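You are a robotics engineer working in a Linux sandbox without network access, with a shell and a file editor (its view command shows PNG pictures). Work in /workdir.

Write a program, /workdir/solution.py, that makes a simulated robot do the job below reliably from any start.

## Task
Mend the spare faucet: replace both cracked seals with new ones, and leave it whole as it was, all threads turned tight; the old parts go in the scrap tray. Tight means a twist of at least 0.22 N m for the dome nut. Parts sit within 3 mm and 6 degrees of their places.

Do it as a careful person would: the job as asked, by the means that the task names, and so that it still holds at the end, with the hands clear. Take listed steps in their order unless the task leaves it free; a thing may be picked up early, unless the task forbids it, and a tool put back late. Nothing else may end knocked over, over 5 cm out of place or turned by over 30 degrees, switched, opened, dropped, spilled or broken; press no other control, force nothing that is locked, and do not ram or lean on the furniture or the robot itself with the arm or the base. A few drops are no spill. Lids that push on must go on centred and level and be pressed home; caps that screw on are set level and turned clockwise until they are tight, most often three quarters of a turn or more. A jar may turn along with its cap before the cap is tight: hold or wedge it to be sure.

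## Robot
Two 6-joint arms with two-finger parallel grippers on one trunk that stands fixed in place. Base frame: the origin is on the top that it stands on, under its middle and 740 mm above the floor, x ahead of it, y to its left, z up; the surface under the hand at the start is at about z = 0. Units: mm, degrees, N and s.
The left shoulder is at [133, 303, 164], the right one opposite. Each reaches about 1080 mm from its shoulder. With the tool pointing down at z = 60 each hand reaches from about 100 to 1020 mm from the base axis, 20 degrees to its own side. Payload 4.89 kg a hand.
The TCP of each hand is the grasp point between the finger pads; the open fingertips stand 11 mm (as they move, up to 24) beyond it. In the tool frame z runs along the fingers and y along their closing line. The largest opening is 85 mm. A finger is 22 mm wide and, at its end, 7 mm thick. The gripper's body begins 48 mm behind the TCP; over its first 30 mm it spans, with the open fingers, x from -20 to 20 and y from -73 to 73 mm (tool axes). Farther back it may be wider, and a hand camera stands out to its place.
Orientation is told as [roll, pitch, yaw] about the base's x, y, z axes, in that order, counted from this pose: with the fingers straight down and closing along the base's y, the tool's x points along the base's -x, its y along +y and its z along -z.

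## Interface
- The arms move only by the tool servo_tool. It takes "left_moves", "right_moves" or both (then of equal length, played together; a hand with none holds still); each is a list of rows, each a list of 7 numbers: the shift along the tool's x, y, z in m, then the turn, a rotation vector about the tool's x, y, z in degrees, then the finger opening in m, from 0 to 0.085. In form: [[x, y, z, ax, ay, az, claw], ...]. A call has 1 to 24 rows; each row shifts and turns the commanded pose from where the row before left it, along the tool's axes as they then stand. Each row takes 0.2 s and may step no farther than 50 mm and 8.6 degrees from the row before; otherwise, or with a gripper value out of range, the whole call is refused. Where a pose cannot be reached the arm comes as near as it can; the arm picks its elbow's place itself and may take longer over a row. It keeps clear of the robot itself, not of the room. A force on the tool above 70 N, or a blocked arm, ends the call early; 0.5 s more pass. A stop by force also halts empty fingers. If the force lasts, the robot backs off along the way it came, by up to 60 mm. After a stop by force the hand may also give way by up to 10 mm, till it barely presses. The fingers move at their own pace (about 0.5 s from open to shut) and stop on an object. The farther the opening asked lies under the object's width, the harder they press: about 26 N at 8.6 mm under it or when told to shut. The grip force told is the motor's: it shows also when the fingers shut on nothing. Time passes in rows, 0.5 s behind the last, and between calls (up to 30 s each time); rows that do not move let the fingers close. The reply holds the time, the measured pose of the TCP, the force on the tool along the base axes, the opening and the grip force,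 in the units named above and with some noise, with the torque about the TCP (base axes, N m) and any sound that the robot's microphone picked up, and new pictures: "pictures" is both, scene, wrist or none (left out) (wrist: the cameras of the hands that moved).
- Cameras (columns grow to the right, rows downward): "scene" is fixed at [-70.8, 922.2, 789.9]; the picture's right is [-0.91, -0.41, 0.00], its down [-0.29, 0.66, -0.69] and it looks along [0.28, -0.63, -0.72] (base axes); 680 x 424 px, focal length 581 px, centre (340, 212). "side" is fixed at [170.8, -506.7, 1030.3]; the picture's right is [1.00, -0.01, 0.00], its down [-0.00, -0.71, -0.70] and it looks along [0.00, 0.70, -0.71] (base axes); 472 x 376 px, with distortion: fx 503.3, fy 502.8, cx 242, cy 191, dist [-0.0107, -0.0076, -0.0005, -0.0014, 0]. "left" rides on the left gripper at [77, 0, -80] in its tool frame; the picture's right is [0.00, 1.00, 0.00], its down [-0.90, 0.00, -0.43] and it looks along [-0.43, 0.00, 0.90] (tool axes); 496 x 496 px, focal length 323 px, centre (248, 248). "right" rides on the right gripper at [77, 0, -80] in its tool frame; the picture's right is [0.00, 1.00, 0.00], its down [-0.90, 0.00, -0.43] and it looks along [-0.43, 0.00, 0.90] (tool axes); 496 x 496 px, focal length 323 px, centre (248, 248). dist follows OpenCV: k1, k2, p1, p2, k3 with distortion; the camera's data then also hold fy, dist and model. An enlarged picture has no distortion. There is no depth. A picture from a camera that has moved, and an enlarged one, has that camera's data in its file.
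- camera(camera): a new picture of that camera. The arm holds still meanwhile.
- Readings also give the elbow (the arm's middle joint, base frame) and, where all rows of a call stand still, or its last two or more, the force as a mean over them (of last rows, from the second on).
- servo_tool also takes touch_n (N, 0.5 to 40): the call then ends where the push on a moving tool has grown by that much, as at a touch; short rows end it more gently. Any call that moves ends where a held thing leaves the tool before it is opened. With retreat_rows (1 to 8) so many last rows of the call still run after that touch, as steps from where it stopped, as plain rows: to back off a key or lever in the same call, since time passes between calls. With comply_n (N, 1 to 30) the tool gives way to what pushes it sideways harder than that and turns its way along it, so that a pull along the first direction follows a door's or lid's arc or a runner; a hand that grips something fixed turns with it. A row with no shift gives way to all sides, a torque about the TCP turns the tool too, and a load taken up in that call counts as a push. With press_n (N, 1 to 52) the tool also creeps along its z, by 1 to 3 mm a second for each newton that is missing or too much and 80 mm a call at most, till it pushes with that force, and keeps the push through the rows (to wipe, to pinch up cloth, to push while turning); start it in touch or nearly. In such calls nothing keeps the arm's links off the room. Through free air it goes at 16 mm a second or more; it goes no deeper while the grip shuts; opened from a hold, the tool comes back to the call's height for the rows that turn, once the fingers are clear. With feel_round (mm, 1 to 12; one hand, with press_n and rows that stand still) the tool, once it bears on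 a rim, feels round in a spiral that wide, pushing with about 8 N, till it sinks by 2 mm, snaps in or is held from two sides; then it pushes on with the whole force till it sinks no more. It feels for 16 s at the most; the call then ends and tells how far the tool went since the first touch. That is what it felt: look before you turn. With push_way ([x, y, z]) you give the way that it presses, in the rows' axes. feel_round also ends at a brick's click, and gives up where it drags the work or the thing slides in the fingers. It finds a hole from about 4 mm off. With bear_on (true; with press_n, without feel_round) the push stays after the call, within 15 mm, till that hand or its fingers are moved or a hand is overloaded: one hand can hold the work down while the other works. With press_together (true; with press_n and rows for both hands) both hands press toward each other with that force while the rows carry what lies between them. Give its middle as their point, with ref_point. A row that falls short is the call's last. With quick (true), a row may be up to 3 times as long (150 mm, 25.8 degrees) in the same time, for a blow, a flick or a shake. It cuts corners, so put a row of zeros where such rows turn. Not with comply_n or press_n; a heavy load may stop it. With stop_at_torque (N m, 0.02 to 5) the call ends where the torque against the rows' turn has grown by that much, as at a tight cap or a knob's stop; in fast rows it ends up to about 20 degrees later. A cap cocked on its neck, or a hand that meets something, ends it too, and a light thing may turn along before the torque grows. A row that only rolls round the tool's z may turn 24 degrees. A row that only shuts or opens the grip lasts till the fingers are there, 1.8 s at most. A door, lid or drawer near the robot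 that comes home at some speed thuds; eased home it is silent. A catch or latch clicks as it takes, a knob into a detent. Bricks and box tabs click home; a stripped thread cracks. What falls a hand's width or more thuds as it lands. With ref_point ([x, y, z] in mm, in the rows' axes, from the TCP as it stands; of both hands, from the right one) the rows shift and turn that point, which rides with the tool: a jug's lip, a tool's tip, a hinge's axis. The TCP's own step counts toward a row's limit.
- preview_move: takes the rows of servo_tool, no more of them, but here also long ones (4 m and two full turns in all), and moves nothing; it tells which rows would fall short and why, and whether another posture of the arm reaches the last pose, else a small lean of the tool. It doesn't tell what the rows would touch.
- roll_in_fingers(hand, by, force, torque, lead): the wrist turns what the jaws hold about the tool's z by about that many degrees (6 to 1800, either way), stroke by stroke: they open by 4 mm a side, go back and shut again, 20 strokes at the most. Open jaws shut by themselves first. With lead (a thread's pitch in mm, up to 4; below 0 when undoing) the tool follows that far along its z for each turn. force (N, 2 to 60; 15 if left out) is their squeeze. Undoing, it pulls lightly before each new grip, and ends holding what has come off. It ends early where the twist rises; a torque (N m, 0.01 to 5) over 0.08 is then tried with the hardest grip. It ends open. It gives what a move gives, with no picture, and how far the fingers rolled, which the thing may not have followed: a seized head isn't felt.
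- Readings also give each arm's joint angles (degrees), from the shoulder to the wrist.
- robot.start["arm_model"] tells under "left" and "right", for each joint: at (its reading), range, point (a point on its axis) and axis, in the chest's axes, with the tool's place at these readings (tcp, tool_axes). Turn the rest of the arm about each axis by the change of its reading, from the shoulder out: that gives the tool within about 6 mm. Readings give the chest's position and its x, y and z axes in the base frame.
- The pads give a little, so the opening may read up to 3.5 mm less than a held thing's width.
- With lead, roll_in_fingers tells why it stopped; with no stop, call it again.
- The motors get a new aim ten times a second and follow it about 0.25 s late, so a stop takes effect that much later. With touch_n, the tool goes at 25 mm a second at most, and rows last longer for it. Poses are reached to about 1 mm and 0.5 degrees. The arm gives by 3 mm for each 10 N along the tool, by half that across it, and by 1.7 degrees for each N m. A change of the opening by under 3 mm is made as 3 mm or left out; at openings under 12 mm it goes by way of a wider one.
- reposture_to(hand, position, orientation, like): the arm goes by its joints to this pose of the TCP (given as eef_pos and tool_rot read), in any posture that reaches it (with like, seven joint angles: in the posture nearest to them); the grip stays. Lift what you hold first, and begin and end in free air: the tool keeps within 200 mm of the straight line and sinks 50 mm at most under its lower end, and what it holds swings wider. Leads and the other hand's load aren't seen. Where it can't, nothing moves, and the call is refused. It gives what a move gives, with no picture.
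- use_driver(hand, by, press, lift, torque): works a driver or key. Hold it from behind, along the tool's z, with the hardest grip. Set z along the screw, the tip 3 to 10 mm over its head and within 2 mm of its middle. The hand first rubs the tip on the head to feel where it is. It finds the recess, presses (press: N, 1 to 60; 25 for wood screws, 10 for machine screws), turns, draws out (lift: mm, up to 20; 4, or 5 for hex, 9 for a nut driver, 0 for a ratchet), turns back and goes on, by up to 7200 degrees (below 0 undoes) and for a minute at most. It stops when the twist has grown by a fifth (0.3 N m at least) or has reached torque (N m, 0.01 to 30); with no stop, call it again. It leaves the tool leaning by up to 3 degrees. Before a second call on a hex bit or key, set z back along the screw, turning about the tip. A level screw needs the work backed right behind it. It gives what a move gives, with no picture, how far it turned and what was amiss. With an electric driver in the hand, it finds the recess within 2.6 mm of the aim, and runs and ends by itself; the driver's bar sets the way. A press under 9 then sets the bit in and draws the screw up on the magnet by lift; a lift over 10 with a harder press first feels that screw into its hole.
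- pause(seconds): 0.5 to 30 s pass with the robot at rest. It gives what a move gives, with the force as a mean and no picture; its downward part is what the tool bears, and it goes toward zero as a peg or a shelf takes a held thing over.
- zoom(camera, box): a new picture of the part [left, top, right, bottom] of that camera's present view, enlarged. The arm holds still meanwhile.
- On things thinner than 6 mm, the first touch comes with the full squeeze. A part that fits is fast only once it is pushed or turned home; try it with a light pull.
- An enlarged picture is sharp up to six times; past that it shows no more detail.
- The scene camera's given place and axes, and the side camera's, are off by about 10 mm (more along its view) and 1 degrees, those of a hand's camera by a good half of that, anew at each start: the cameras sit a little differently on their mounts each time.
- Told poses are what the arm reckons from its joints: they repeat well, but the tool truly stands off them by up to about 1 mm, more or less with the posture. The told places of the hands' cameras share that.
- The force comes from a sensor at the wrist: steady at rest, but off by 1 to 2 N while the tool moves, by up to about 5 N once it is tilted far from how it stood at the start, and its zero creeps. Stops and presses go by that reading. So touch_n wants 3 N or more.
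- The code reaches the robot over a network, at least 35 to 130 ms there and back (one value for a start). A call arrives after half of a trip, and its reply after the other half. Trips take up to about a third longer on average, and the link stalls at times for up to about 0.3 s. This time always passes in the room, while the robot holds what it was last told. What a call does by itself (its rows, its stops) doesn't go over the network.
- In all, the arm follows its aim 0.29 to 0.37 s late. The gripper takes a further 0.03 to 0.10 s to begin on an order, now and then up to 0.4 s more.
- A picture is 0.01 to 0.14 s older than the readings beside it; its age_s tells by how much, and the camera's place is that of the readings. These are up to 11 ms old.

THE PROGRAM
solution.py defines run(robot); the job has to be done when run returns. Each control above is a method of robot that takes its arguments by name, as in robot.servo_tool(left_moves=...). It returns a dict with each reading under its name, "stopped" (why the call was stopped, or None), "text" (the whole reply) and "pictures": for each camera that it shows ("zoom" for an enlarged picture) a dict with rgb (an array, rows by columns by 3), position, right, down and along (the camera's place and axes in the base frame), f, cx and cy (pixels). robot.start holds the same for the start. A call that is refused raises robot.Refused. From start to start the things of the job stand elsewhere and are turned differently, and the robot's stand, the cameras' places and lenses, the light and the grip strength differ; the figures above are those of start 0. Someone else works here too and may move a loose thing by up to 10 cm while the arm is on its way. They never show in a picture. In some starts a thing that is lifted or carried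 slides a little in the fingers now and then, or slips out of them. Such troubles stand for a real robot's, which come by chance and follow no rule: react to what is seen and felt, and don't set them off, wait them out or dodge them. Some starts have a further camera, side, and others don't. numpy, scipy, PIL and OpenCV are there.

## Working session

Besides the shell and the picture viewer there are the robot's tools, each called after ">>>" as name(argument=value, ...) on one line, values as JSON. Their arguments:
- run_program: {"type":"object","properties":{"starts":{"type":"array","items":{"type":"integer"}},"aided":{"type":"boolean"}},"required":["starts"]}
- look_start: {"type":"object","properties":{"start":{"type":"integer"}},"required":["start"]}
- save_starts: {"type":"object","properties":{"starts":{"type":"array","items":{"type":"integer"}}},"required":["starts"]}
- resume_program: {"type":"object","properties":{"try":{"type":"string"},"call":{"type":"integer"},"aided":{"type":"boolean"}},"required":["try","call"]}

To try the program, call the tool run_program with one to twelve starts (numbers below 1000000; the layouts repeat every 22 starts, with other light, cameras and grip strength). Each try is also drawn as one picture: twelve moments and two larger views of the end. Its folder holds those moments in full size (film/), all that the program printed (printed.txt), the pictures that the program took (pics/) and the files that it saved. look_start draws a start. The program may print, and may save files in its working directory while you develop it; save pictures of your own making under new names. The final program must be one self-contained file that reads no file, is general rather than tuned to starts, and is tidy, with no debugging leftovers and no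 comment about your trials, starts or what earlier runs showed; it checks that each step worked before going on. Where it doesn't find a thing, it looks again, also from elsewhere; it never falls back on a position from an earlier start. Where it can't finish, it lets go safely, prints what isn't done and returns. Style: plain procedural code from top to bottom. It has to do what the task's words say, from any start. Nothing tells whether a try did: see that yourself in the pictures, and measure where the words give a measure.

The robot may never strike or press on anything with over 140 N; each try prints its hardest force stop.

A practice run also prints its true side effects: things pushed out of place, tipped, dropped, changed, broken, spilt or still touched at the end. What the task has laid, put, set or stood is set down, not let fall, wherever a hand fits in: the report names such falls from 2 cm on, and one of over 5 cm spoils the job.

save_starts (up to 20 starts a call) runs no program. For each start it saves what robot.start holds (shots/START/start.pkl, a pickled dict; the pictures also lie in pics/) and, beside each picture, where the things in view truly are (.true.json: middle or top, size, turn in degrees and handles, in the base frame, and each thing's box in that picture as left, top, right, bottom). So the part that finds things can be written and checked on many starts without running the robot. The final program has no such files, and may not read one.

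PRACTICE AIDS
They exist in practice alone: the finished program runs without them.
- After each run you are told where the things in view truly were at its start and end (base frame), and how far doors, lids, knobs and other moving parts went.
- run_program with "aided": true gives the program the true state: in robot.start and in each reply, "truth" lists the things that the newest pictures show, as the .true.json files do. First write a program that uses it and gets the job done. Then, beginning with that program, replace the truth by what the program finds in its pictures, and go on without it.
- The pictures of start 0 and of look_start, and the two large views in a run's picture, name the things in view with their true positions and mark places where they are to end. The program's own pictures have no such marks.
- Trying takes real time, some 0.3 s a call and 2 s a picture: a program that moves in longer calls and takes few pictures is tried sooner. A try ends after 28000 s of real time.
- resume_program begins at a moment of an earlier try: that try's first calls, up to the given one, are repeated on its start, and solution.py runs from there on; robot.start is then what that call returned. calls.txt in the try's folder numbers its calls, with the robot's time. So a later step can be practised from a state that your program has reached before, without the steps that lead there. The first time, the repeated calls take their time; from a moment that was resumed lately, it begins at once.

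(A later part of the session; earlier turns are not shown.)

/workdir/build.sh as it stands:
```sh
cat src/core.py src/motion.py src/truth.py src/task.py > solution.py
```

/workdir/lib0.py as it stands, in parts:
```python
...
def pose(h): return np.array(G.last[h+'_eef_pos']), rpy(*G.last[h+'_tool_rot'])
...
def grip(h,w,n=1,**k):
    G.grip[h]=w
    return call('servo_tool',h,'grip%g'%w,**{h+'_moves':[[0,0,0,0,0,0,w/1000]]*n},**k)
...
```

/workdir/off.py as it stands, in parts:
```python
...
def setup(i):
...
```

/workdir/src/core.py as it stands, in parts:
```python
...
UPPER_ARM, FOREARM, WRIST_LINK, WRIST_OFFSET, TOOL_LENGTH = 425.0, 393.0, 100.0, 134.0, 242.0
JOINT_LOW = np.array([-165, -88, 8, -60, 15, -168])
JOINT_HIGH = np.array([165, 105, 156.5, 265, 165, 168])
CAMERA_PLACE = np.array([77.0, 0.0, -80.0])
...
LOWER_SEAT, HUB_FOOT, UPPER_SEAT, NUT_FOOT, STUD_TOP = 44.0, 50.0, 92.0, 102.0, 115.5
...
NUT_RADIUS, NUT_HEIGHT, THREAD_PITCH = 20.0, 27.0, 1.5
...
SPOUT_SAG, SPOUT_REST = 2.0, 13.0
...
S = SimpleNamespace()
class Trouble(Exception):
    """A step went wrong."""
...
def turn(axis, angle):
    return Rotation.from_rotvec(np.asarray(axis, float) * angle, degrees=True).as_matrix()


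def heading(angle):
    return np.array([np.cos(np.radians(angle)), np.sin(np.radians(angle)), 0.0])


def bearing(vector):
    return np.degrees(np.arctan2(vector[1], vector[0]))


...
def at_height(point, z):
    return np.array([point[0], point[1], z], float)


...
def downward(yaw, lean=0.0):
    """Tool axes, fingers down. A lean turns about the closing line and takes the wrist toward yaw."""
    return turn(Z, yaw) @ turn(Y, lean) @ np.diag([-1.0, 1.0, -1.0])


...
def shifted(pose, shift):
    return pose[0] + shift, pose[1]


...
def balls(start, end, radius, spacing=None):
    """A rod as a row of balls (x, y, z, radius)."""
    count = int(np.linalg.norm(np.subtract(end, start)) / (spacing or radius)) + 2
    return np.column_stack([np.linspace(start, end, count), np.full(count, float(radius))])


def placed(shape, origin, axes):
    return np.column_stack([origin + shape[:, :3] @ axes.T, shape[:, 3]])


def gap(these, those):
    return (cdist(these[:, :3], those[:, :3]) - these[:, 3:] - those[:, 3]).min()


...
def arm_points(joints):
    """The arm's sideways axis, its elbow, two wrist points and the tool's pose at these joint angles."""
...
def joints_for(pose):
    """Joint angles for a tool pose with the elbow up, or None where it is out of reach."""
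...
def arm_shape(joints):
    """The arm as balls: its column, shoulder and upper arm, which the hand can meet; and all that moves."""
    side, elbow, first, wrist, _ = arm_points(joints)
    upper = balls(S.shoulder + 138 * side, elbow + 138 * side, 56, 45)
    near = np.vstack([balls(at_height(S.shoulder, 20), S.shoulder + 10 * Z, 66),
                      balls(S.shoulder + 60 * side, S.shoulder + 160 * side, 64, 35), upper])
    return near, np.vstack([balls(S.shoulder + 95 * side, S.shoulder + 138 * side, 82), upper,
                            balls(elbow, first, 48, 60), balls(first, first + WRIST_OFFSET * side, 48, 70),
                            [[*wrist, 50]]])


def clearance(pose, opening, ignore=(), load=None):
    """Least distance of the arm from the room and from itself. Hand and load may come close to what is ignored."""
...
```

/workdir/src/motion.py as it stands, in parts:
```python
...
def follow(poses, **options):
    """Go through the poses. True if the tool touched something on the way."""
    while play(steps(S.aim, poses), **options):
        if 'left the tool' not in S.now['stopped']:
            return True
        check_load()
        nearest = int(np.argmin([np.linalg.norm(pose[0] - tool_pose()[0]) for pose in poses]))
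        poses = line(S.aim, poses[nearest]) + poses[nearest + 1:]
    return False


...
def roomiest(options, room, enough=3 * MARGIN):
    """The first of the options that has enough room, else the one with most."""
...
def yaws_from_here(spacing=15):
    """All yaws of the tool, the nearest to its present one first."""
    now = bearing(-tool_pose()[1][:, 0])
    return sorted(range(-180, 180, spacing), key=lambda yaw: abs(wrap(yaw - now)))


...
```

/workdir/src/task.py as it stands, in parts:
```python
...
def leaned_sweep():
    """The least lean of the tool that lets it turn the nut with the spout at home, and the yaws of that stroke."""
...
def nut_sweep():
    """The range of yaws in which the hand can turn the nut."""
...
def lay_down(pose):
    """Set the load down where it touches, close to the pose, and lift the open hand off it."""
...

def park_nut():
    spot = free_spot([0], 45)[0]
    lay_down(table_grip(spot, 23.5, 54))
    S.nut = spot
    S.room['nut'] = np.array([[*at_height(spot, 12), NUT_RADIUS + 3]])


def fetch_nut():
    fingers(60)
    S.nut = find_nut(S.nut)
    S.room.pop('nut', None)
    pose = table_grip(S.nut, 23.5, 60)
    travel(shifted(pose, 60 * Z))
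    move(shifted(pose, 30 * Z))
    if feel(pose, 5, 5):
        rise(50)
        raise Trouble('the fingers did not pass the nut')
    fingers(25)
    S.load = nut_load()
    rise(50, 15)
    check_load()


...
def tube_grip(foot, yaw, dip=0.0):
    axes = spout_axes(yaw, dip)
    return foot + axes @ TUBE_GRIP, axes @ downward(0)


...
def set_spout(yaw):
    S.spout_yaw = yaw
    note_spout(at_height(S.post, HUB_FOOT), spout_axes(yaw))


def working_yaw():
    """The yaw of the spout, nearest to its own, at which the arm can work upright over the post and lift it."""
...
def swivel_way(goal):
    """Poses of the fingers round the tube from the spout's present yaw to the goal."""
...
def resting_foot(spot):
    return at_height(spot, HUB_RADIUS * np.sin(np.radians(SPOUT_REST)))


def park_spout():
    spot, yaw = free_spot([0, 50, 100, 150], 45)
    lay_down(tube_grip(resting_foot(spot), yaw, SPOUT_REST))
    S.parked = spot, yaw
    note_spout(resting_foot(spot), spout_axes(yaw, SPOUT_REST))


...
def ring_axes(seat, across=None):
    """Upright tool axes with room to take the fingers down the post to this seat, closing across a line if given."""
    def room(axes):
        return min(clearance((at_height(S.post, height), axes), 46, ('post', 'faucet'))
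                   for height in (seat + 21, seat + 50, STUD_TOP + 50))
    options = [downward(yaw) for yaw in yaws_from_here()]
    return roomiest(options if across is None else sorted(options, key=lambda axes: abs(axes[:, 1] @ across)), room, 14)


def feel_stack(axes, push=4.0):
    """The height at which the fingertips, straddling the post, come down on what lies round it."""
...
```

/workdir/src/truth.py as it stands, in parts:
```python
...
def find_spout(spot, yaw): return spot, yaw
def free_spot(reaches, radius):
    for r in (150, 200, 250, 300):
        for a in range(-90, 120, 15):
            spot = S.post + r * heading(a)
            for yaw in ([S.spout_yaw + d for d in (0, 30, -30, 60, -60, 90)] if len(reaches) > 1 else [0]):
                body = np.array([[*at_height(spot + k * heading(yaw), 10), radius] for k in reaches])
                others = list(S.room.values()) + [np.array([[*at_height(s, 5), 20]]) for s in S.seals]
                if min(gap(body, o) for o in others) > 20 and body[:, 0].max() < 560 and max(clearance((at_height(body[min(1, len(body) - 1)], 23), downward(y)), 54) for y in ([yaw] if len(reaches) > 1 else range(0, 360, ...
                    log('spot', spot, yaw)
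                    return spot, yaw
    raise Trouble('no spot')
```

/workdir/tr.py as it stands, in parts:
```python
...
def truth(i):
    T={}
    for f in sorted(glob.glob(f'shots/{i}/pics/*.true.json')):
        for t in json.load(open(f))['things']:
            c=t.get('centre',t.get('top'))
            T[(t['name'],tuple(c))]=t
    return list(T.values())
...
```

View /workdir/pics/m1.png

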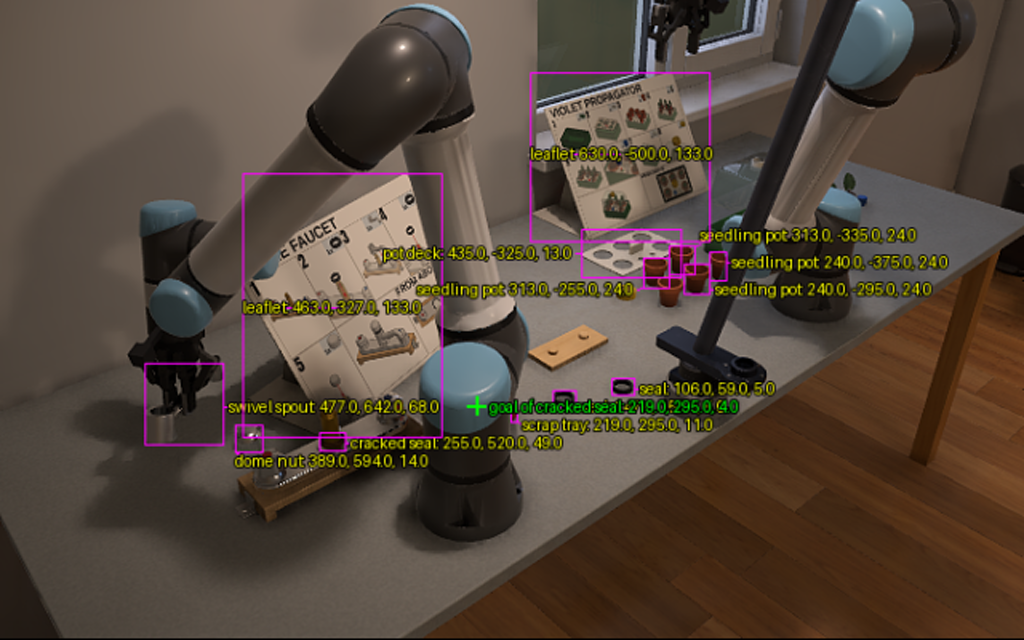

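```bash
cd /workdir && python3 - <<'EOF'
s=open('src/core.py').read()
s=s.replace('''    side, elbow, first, wrist, _ = arm_points(joints)
    upper =''','''    side, elbow, first, wrist, tool = arm_points(joints)
    second = first + WRIST_OFFSET * side
    upper =''')
s=s.replace('''                            balls(elbow, first, 48, 60), balls(first, first + WRIST_OFFSET * side, 48, 70),
                            [[*wrist, 50]]])''','''                            balls(elbow, first, 48, 50), balls(first - 20 * side, second, 50),
                            balls(second - 0.25 * (wrist - second), wrist, 52),
                            balls(wrist - 20 * tool[1][:, 2], wrist + 50 * tool[1][:, 2], 50)])''')
s=s.replace("165, 105, 156.5,","165, 105, 157.3,")
open('src/core.py','w').write(s)

s=open('src/motion.py').read()
s=s.replace('''    """Go through the poses. True if the tool touched something on the way."""
''','''    """Go through the poses. True if the tool touched something on the way."""
    if min(arm_room(pose) for pose in poses) < min(0, arm_room(S.aim)) - 2:
        raise Trouble('the arm would touch something')
''')
open('src/motion.py','w').write(s)
s=open('src/core.py').read()
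s+='''

def arm_room(pose):
    """Least distance of the arm, without the hand, from the room at this pose."""
    joints = joints_for(pose)
    return np.inf if joints is None else gap(arm_shape(joints)[1], np.vstack(list(S.room.values())))
'''
open('src/core.py','w').write(s)

s=open('src/task.py').read()
a=s.index("def park_nut()"); b=s.index("def fetch_nut()")
s=s[:a]+'''def free_place(outline, grip):
    """A place and yaw near the faucet at which the outline lies on bare table and the hand has room for its grip."""
    def room(option):
        body = placed(outline, option[0], turn(Z, option[1]))
        apart = gap(body, np.vstack(list(S.room.values()))) - 25
        if apart < 20 or not bare_table(body):
            return -1
        return min(apart, *(clearance(shifted(grip(*option), up * Z), 60) for up in (0, 60)))
    yaws = yaws_from_here(30)
    return roomiest([(S.post + reach * heading(way), yaw) for reach in range(140, 400, 30)
                     for way in range(90, -91, -15) for yaw in yaws], room, 45)


def low_grip(point, yaw):
    return at_height(point, 23.5), downward(yaw)


def park_nut():
    spot, yaw = free_place(np.array([[0, 0, 10, 45.0]]), low_grip)
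    log('nut spot', spot, yaw)  # DEV
    lay_down(low_grip(spot, yaw))
    S.nut = spot
    S.room['nut'] = np.array([[*at_height(spot, 12), NUT_RADIUS + 3]])


'''+s[b:]
s=s.replace('''    spot, yaw = free_spot([0, 50, 100, 150], 45)
    lay_down(tube_grip(resting_foot(spot), yaw, SPOUT_REST))''','''    def grip(spot, yaw):
        return tube_grip(resting_foot(spot), yaw, SPOUT_REST)
    spot, yaw = free_place(balls([0, 0, 10], [150, 0, 10], 35), grip)
    log('spout spot', spot, yaw)  # DEV
    lay_down(grip(spot, yaw))''')
s=s.replace("spot = free_spot([0], 45)[0]\n        lay_down((spot","spot = free_place(np.array([[0, 0, 10, 45.0]]), low_grip)[0]\n        lay_down((spot")
s=s.replace('''    options = [downward(yaw) for yaw in yaws_from_here()]
    return roomiest(options if across is None else sorted(options, key=lambda axes: abs(axes[:, 1] @ across)), room, 14)''','''    options = [downward(yaw) for yaw in yaws_from_here()]
    if across is not None:
        options.sort(key=lambda axes: abs(axes[:, 1] @ across))
    outward = np.cross(Z, heading(bearing(S.post - S.shoulder)))
    return roomiest([turn(outward, lean) @ axes for lean in (0, 2, 4) for axes in options], room, 14)''')
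open('src/task.py','w').write(s)
s=open('src/truth.py').read()
s=s[:s.index("def free_spot")]+'''def bare_table(body):
    return body[:, 0].max() < 600 and body[:, 1].max() < 850 and body[:, 0].min() > 100 and all(gap(body, np.array([[*s, 25]])) > 0 for s in S.seals)
'''
open('src/truth.py','w').write(s)
EOF
cat >> off.py <<'EOF'
def bare_table(body):
    return body[:, 0].max() < 600 and body[:, 1].max() < 850 and body[:, 0].min() > 100 and all(gap(body, np.array([[*s, 25]])) > 0 for s in S.seals)
EOF
cat > t1.py <<'EOF'
exec(open('off.py').read())
import time
def log(*a): pass
for i in range(22):
    setup(i); t=time.time()
    aside=working_yaw(); print(i,S.post[1],'aside',aside, 'leaned',leaned_sweep(),end=' ')
    swivel_way(aside); set_spout(aside); print(nut_sweep(),end=' ')
    spot,yaw=free_place(np.array([[0, 0, 10, 45.0]]), low_grip); S.room['nut']=np.array([[*at_height(spot, 12), NUT_RADIUS + 3]]); print(spot[:2],yaw,end=' ')
    ring_axes(UPPER_SEAT); del S.room['spout']
    spot,yaw=free_place(balls([0, 0, 10], [150, 0, 10], 35), lambda spot,yaw: tube_grip(resting_foot(spot), yaw, SPOUT_REST)); print(spot[:2],yaw,end=' ')
    print(np.degrees(np.arccos(-ring_axes(LOWER_SEAT)[2,2])).round(), round(time.time()-t,1))
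EOF
python3 t1.py; sh build.sh
```

```text
0 520.0 aside -42.0 leaned (26, -80.0, -20.0) (-100.0, 20.0) [419.2 564. ] -30 [385.  745.2] 0 2.0 3.4
1 620.0 aside -84.0 leaned (0, 45.0, 105.0) (-33.0, 183.0) [419.2 664. ] -30 [385.  845.2] 0 0.0 0.5
2 520.0 aside -42.0 leaned (26, -80.0, -20.0) (-100.0, 20.0) [428.2 620. ] 0 [385.  745.2] 30 2.0 3.3
3 520.0 aside -54.0 leaned (26, -80.0, -20.0) (-100.0, 20.0) [417.6 682.6] 0 [564.1 602.8] 90 2.0 3.0
4 520.0 aside -54.0 leaned (26, -80.0, -20.0) (-100.0, 20.0) [417.6 682.6] 0 [430.  823.1] 0 2.0 3.1
5 520.0 aside -42.0 leaned (26, -80.0, -20.0) (-100.0, 20.0) [428.2 620. ] 0 [385.  745.2] 30 2.0 3.3
6 620.0 aside -84.0 leaned (0, 45.0, 105.0) (-33.0, 183.0) [417.6 782.6] 0 [535.1 695.1] 90 0.0 0.6
7 620.0 aside -84.0 leaned (0, 45.0, 105.0) (-33.0, 183.0) [419.2 664. ] -30 [385.  845.2] 0 0.0 0.5
8 520.0 aside -42.0 leaned (26, -80.0, -20.0) (-100.0, 20.0) [417.6 682.6] 0 [430.  823.1] 0 2.0 3.3
9 520.0 aside -42.0 leaned (26, -80.0, -20.0) (-100.0, 20.0) [417.6 682.6] 0 [564.1 602.8] 90 2.0 3.3
10 520.0 aside -42.0 leaned (26, -80.0, -20.0) (-100.0, 20.0) [428.2 620. ] 0 [385.  745.2] 30 2.0 3.3
11 620.0 aside -84.0 leaned (0, 45.0, 105.0) (-33.0, 183.0) [419.2 664. ] -30 [385.  845.2] 0 0.0 0.5
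12 520.0 aside -42.0 leaned (26, -80.0, -20.0) (-100.0, 20.0) [428.2 620. ] 0 [385.  745.2] 30 2.0 3.2
13 620.0 aside -84.0 leaned (0, 45.0, 105.0) (-33.0, 183.0) [419.2 664. ] -30 [385.  845.2] 0 0.0 0.5
14 520.0 aside -42.0 leaned (26, -80.0, -20.0) (-100.0, 20.0) [417.6 682.6] 0 [564.1 602.8] 90 2.0 3.2
15 520.0 aside -42.0 leaned (26, -80.0, -20.0) (-100.0, 20.0) [419.2 564. ] -30 [385.  745.2] 0 2.0 3.1
16 520.0 aside -42.0 leaned (26, -80.0, -20.0) (-100.0, 20.0) [428.2 620. ] 0 [385.  745.2] 30 2.0 3.1
17 620.0 aside -84.0 leaned (0, 45.0, 105.0) (-33.0, 183.0) [419.2 664. ] -30 [385.  845.2] 0 0.0 0.5
18 620.0 aside -84.0 leaned (0, 45.0, 105.0) (-33.0, 183.0) [419.2 664. ] -30 [385.  845.2] 0 0.0 0.4
19 620.0 aside -84.0 leaned (0, 45.0, 105.0) (-33.0, 183.0) [417.6 782.6] 0 [535.1 695.1] 90 0.0 0.5
20 520.0 aside -42.0 leaned (26, -80.0, -20.0) (-100.0, 20.0) [417.6 682.6] 0 [430.  823.1] 0 2.0 3.2
21 520.0 aside -42.0 leaned (26, -80.0, -20.0) (-100.0, 20.0) [417.6 682.6] 0 [564.1 602.8] 90 2.0 3.2
```

```bash
cd /workdir && ls && wc -l src/*.py && cat build.sh bexp.sh last.sh && cat src/core.py
```

```text
bexp.sh
build.sh
exp.py
last.sh
lib0.py
map.py
mont.py
off.py
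pics
runs
shots
solution.py
src
start0
t1.py
t2.py
t_kin.py
t_or.py
tr.py
trace.txt
  194 src/core.py
   16 src/exp0.py
   18 src/exp1.py
  216 src/motion.py
  598 src/task.py
   42 src/truth.py
 1084 total
cat src/core.py src/motion.py src/truth.py src/task.py > solution.py
cat src/core.py src/motion.py src/truth.py src/task.py src/exp0.py src/exp1.py > solution.py
# usage: last.sh [n] [k]: log lines of the k-th newest run
d=$(ls -d runs/* | sort | tail -${2:-1} | head -1); echo $d; grep '^#' $d/trace.txt | tail -${1:-60} | cut -c1-170
"""Replace both seals of the spare faucet with the left arm. Lengths in mm, angles in degrees."""
from types import SimpleNamespace

import cv2
import numpy as np
from scipy.optimize import least_squares, minimize
from scipy.spatial.distance import cdist
from scipy.spatial.transform import Rotation

X, Y, Z = np.eye(3)

# The arm: link lengths, sideways offset of the wrist, and the hand camera in the tool frame.
UPPER_ARM, FOREARM, WRIST_LINK, WRIST_OFFSET, TOOL_LENGTH = 425.0, 393.0, 100.0, 134.0, 242.0
JOINT_LOW = np.array([-165, -88, 8, -60, 15, -168])
JOINT_HIGH = np.array([165, 105, 157.3, 265, 165, 168])
CAMERA_PLACE = np.array([77.0, 0.0, -80.0])
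CAMERA_AXES = np.array([[0, 1, 0], [-0.9026, 0, -0.4305], [-0.4305, 0, 0.9026]]).T

MARGIN = 8.0

# The faucet, in heights above the table. The spout's frame is at the foot of its hub, x along the tube.
CAP_REACH, CAP_HEIGHT = 101.5, 78.0
LOWER_SEAT, HUB_FOOT, UPPER_SEAT, NUT_FOOT, STUD_TOP = 44.0, 50.0, 92.0, 102.0, 115.5
RING_RADIUS, RING_BORE, RING_HEIGHT = 18.0, 13.5, 10.0
NUT_RADIUS, NUT_HEIGHT, THREAD_PITCH = 20.0, 27.0, 1.5
HUB_RADIUS, HUB_HEIGHT, TUBE_RADIUS = 23.0, 42.0, 10.5
TUBE = np.array([[15, 0, 20], [40, 0, 28], [60, 0, 35.5], [80, 0, 44.3], [120, 0, 63], [131, 0, 66.5], [142, 0, 65],
                 [151, 0, 57], [154, 0, 44], [154, 0, 38]])
TUBE_GRIP, TUBE_MIDDLE, TUBE_SLOPE = np.array([50.0, 0.0, 41.0]), np.array([117.0, 0.0, 61.5]), 25.0
SPOUT_SAG, SPOUT_REST = 2.0, 13.0
TRAY_HALF, TRAY_FLOOR, TRAY_RIM = np.array([62.0, 47.0]), 4.0, 22.0
TIGHTEN_TO = 0.4

S = SimpleNamespace()


class Trouble(Exception):
    """A step went wrong."""


# ---------------------------------------------------------------- geometry

def turn(axis, angle):
    return Rotation.from_rotvec(np.asarray(axis, float) * angle, degrees=True).as_matrix()


def heading(angle):
    return np.array([np.cos(np.radians(angle)), np.sin(np.radians(angle)), 0.0])


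def bearing(vector):
    return np.degrees(np.arctan2(vector[1], vector[0]))


def wrap(angle):
    return (angle + 180) % 360 - 180


def at_height(point, z):
    return np.array([point[0], point[1], z], float)


def flat_distance(a, b):
    return np.hypot(a[0] - b[0], a[1] - b[1])


def downward(yaw, lean=0.0):
    """Tool axes, fingers down. A lean turns about the closing line and takes the wrist toward yaw."""
    return turn(Z, yaw) @ turn(Y, lean) @ np.diag([-1.0, 1.0, -1.0])


def fingertip(opening):
    """How far the fingertips stand beyond the TCP."""
    return np.interp(opening, [20, 36, 46, 60, 85], [23.3, 22.3, 21.0, 18.2, 10.0])


def swung(pose, centre, angle, rise=0.0):
    """The pose turned about the upright line through centre."""
    spin = turn(Z, angle)
    return centre + spin @ (pose[0] - centre) + rise * Z, spin @ pose[1]


def shifted(pose, shift):
    return pose[0] + shift, pose[1]


def drawn_back(pose, distance):
    return shifted(pose, -distance * pose[1][:, 2])


def line(start, end, step=35.0, twist=8.0):
    """Poses along the straight way from start to end, one for each row."""
    spin = Rotation.from_matrix(start[1].T @ end[1]).as_rotvec(degrees=True)
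    count = int(max(1, np.ceil(np.linalg.norm(end[0] - start[0]) / step), np.ceil(np.linalg.norm(spin) / twist)))
    return [(start[0] + (end[0] - start[0]) * k / count, start[1] @ turn(spin, k / count))
            for k in range(1, count + 1)]


def balls(start, end, radius, spacing=None):
    """A rod as a row of balls (x, y, z, radius)."""
    count = int(np.linalg.norm(np.subtract(end, start)) / (spacing or radius)) + 2
    return np.column_stack([np.linspace(start, end, count), np.full(count, float(radius))])


def placed(shape, origin, axes):
    return np.column_stack([origin + shape[:, :3] @ axes.T, shape[:, 3]])


def gap(these, those):
    return (cdist(these[:, :3], those[:, :3]) - these[:, 3:] - those[:, 3]).min()


# ---------------------------------------------------------------- model of the left arm

def arm_points(joints):
    """The arm's sideways axis, its elbow, two wrist points and the tool's pose at these joint angles."""
    ahead, side = heading(-joints[0]), heading(-joints[0] - 90)
    upper, fore, link = np.radians([joints[1], joints[1] + joints[2], joints[1] + joints[2] - joints[3] + 90])
    elbow = S.shoulder + UPPER_ARM * (np.sin(upper) * ahead + np.cos(upper) * Z)
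    first = elbow + FOREARM * (np.sin(fore) * ahead + np.cos(fore) * Z)
    axis = np.sin(link) * ahead + np.cos(link) * Z
    wrist = first + WRIST_OFFSET * side + WRIST_LINK * axis
    along = turn(axis, joints[4] - 90) @ np.cross(axis, side)
    across = turn(along, -joints[5]) @ -axis
    axes = np.column_stack([across, np.cross(along, across), along])
    return side, elbow, first, wrist, (wrist + TOOL_LENGTH * along, axes)


def joints_for(pose):
    """Joint angles for a tool pose with the elbow up, or None where it is out of reach."""
    along = pose[1][:, 2]
    wrist = pose[0] - TOOL_LENGTH * along - S.shoulder
    radius = np.hypot(wrist[0], wrist[1])
    if radius < WRIST_OFFSET + 25:
        return None
    swing = bearing(wrist) + np.degrees(np.arcsin(WRIST_OFFSET / radius))
    ahead, side = heading(swing), heading(swing - 90)
    axis = np.cross(side, along)
    axis /= np.linalg.norm(axis)
    first = wrist - WRIST_LINK * axis
    out, up = first @ ahead, first[2]
    cosine = (out ** 2 + up ** 2 - UPPER_ARM ** 2 - FOREARM ** 2) / (2 * UPPER_ARM * FOREARM)
    if abs(cosine) > 1:
        return None
    bend = np.arccos(cosine)
    upper = np.arctan2(out, up) - np.arctan2(FOREARM * np.sin(bend), UPPER_ARM + FOREARM * cosine)
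    link = np.arctan2(axis @ ahead, axis[2])
    across = pose[1][:, 0]
    roll = np.arctan2(np.cross(axis, across) @ along, -axis @ across)
    joints = np.degrees([-np.radians(swing), upper, bend, upper + bend - link + np.pi / 2,
                         np.arccos(along @ side), roll])
    return joints if np.all(joints > JOINT_LOW) and np.all(joints < JOINT_HIGH) else None


def hand_shape(opening):
    """The hand as balls in the tool frame: the fingers, and the rest with the camera."""
    half, tip = opening / 2, fingertip(opening)
    finger = [(-6, half + 4, tip - 5, 5), (6, half + 4, tip - 5, 5), (0, half + 6, tip - 20, 10),
              (0, half + 12, tip - 42, 15)]
    knuckle = [(0, half / 2 + 28, -45, 20), (0, half / 2 + 30, -68, 20)]
    body = [(0, 0, -85, 38), (0, 0, -120, 42), (0, 0, -160, 42), (82, 0, -92, 30), (48, 0, -125, 22)]
    mirror = np.array([1, -1, 1, 1])
    return np.vstack([finger, finger * mirror]), np.vstack([knuckle, knuckle * mirror, body])


def arm_shape(joints):
    """The arm as balls: its column, shoulder and upper arm, which the hand can meet; and all that moves."""
    side, elbow, first, wrist, tool = arm_points(joints)
    second = first + WRIST_OFFSET * side
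    upper = balls(S.shoulder + 138 * side, elbow + 138 * side, 56, 45)
    near = np.vstack([balls(at_height(S.shoulder, 20), S.shoulder + 10 * Z, 66),
                      balls(S.shoulder + 60 * side, S.shoulder + 160 * side, 64, 35), upper])
    return near, np.vstack([balls(S.shoulder + 95 * side, S.shoulder + 138 * side, 82), upper,
                            balls(elbow, first, 48, 50), balls(first - 20 * side, second, 50),
                            balls(second - 0.25 * (wrist - second), wrist, 52),
                            balls(wrist - 20 * tool[1][:, 2], wrist + 50 * tool[1][:, 2], 50)])


def clearance(pose, opening, ignore=(), load=None):
    """Least distance of the arm from the room and from itself. Hand and load may come close to what is ignored."""
    joints = joints_for(pose)
    if joints is None:
        return -100.0
    near, arm = arm_shape(joints)
    fingers, body = (placed(shape, *pose) for shape in hand_shape(opening))
    hand = np.vstack([fingers, body] + ([] if load is None else [placed(load, *pose)]))
    return min([gap(hand, near) - 24, (body[:, 2] - body[:, 3]).min()]
               + [gap(arm if name in ignore else np.vstack([arm, hand]), shape) for name, shape in S.room.items()])


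def arm_room(pose):
    """Least distance of the arm, without the hand, from the room at this pose."""
    joints = joints_for(pose)
    return np.inf if joints is None else gap(arm_shape(joints)[1], np.vstack(list(S.room.values())))
```

```bash
cd /workdir && cat src/motion.py
```

```text
def spout_shape():
    tube = [balls(a, b, TUBE_RADIUS + 1) for a, b in zip(TUBE, TUBE[1:])]
    return np.vstack([balls(18 * Z, 24 * Z, HUB_RADIUS + 3)] + tube)


def note_spout(foot, axes):
    S.room['spout'] = placed(spout_shape(), foot, axes)


def note_faucet(post, along):
    side = np.cross(Z, along)
    board = [balls(post + s * side - 145 * along + 10 * Z, post + s * side + 145 * along + 10 * Z, 16)
             for s in (-32, 0, 32)]
    handles = [balls(post + s * along + 35 * Z, post + s * along + 55 * Z, 27) for s in (-CAP_REACH, CAP_REACH)]
    S.room['faucet'] = np.vstack(board + handles)
    S.room['post'] = balls(post + 30 * Z, post + 108 * Z, 22, 12)


def note_mast():
    S.room['mast'] = np.vstack([balls([0, 0, 20], [0, 0, 50], 50), balls([-90, 0, 75], [60, 0, 75], 32),
                                balls([-10, 0, 80], [-110, 20, 850], 32), [[-90, 20, 850, 75]]])


# ---------------------------------------------------------------- moving

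def act(name, **arguments):
    S.now = getattr(S.robot, name)(**arguments)


def tool_pose(hand='left'):
    spin = Rotation.from_euler('xyz', S.now[hand + '_tool_rot'], degrees=True).as_matrix()
    return np.array(S.now[hand + '_eef_pos']), spin @ downward(0)


def force():
    return np.array(S.now['left_ft_force'])


def steps(start, poses):
    """Shift and turn from each pose to the next, in the tool's axes."""
    return [[*(a[1].T @ (b[0] - a[0]) / 1000), *Rotation.from_matrix(a[1].T @ b[1]).as_rotvec(degrees=True)]
            for a, b in zip([start] + poses, poses)]


def play(moves, **options):
    """Play the rows at the present opening. True if a touch or a twist ended them early."""
    for first in range(0, len(moves), 24):
        rows = np.array(moves[first:first + 24], float)
        act('servo_tool', left_moves=[[*row, S.opening / 1000] for row in rows.tolist()], **options)
        for row in rows:
            S.aim = S.aim[0] + S.aim[1] @ row[:3] * 1000, S.aim[1] @ turn(row[3:], 1)
        trace(options)  # DEV
        if S.now['stopped'] or 'press_n' in options:
            S.aim = tool_pose()
        if 'out of reach' in S.now['text'] or 'blocked' in (S.now['stopped'] or ''):
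            S.aim = tool_pose()
            raise Trouble('the arm could not get there')
        if S.now['stopped']:
            return True
    return False


def fingers(opening):
    S.opening = opening
    play([[0] * 6])


def rest():
    """Stand still for a moment and give the mean force."""
    play([[0] * 6] * 2)
    return force()


def follow(poses, **options):
    """Go through the poses. True if the tool touched something on the way."""
    if min(arm_room(pose) for pose in poses) < min(0, arm_room(S.aim)) - 2:
        raise Trouble('the arm would touch something')
    while play(steps(S.aim, poses), **options):
        if 'left the tool' not in S.now['stopped']:
            return True
        check_load()
        nearest = int(np.argmin([np.linalg.norm(pose[0] - tool_pose()[0]) for pose in poses]))
        poses = line(S.aim, poses[nearest]) + poses[nearest + 1:]
    return False


def move(pose, step=35.0):
    if follow(line(S.aim, pose, step)):
        raise Trouble('the hand met something')


def feel(pose, push=4.0, step=4.0):
    """Go slowly toward the pose. True if the tool touched something first."""
    return follow(line(S.aim, pose, step), touch_n=push)


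def rise(height, step=35.0):
    move(shifted(S.aim, height * Z), step)


def back_off(distance):
    move(drawn_back(S.aim, distance))


def roll(angle, pitch=0.0, step=18.0, **options):
    """Turn about the tool's own axis, clockwise from above, and follow a thread of that pitch."""
    count = int(abs(angle) / (step + 0.01)) + 1
    return play([[0, 0, pitch * angle / 360 / count / 1000, 0, 0, angle / count]] * count, **options)


def check_load():
    """Make sure that what was picked up is still between the fingers."""
    if S.load is not None and not holds(*S.load.widths):
        name, S.load = S.load.name, None
        raise Trouble(f'the {name} slipped out of the fingers')


def holds(least, most):
    return least < S.now['left_gripper_width'] < most and S.now['left_gripper_force'] > 1.5


def joint_way(start, end):
    """Poses from start to end with all joints turning evenly, close enough together for one row each."""
    first, last = joints_for(start), joints_for(end)
    if first is None or last is None:
        return None
    count = int(np.abs(last - first).max() / 8) + 1
    while True:
        way = [arm_points(first + (last - first) * k / count)[-1] for k in range(1, count)] + [end]
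        sizes = np.array(steps(start, way))
        if np.linalg.norm(sizes[:, :3], axis=1).max() < 0.04 and np.linalg.norm(sizes[:, 3:], axis=1).max() < 8.2:
            return way
        count += 1 + count // 6


def travel(goal):
    """Take the lowest way to the goal that keeps clear of the room and of the arm itself."""
    start, load = S.aim, S.load and S.load.shape
    needed = min(2 * MARGIN, clearance(start, S.opening, load=load), clearance(goal, S.opening, load=load)) - 2
    best, widest = None, 0.0
    for height in (0, 120, 170, 220, 280, 340, 420):
        for slant in (False, True):
            ends = [shifted(pose, (-pose[1][:, 2] if slant else Z) * max(0, height - pose[0][2]))
                    for pose in (start, goal)]
            way = joint_way(*ends)
            if way is None:
                continue
            way = line(start, ends[0]) + way + line(ends[1], goal)
            room = min(clearance(pose, S.opening, load=load) for pose in way)
            if widest < needed and room > widest:
                best, widest = way, room
        if best is not None and widest >= needed:
            break
    if best is None:
        raise Trouble('there is no clear way for the arm')
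    if follow(best):
        raise Trouble('the hand met something on its way')
    check_load()


def roomiest(options, room, enough=3 * MARGIN):
    """The first of the options that has enough room, else the one with most."""
    best, widest = None, MARGIN / 2
    for option in options:
        free = room(option)
        if free >= enough:
            return option
        if free > widest:
            best, widest = option, free
    if best is None:
        raise Trouble('there is no room for the hand')
    return best


def yaws_from_here(spacing=15):
    """All yaws of the tool, the nearest to its present one first."""
    now = bearing(-tool_pose()[1][:, 0])
    return sorted(range(-180, 180, spacing), key=lambda yaw: abs(wrap(yaw - now)))


def clear_sweep(room):
    """Least and greatest yaw of the longest sweep of the tool that has room all along."""
    yaws = np.arange(-180, 180, 5)
    free = np.tile([room(yaw) > MARGIN for yaw in yaws], 2)
    best, length = (0, 0), 0
    for index, clear in enumerate(free):
        length = length + 1 if clear else 0
        if length - 1 > (best[1] - best[0]) / 5:
            best = (5 * (index - length + 1) - 180, 5 * index - 180)
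    return best


def park_right_arm():
    start = tool_pose('right')
    base = np.array(S.now['chest position']) + S.robot.start['arm_model']['right']['point'][0]
    high = at_height(start[0], max(start[0][2], 430)), start[1]
    way = line(start, high, 45) + line(high, (at_height(base + [330, 60, 0], high[0][2]), start[1]), 45)
    act('servo_tool', right_moves=[[*map(float, step), 0.085] for step in steps(start, way)][:24])


def unfold_left_arm():
    """Where the arm starts bent over backward, fold it up above its base and swing it round behind."""
    joints, usual = np.delete(S.now['left_joint angles'], 2), joints_for(tool_pose())
    if usual is not None and abs(usual[0] - joints[0]) < 10:
        return
    folded, front = np.array([joints[0], -40, 80, 40, 90, joints[5]]), np.array([0, -40, 80, 40, 90, 0])
    stations = [*np.linspace(joints, folded, 3)[1:], *np.linspace(folded, front, 5)[1:], [0, -25, 85, 60, 90, 0]]
    for station in stations:
        point, axes = arm_points(station)[-1]
        angles = Rotation.from_matrix(axes @ downward(0)).as_euler('xyz', degrees=True)
        act('reposture_to', hand='left', position=point.tolist(), orientation=angles.tolist(),
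            like=np.insert(np.array(station, float), 2, 0).tolist())
        S.aim = tool_pose()
        log('reposture', S.now['left_joint angles'], S.now['stopped'])  # DEV
```

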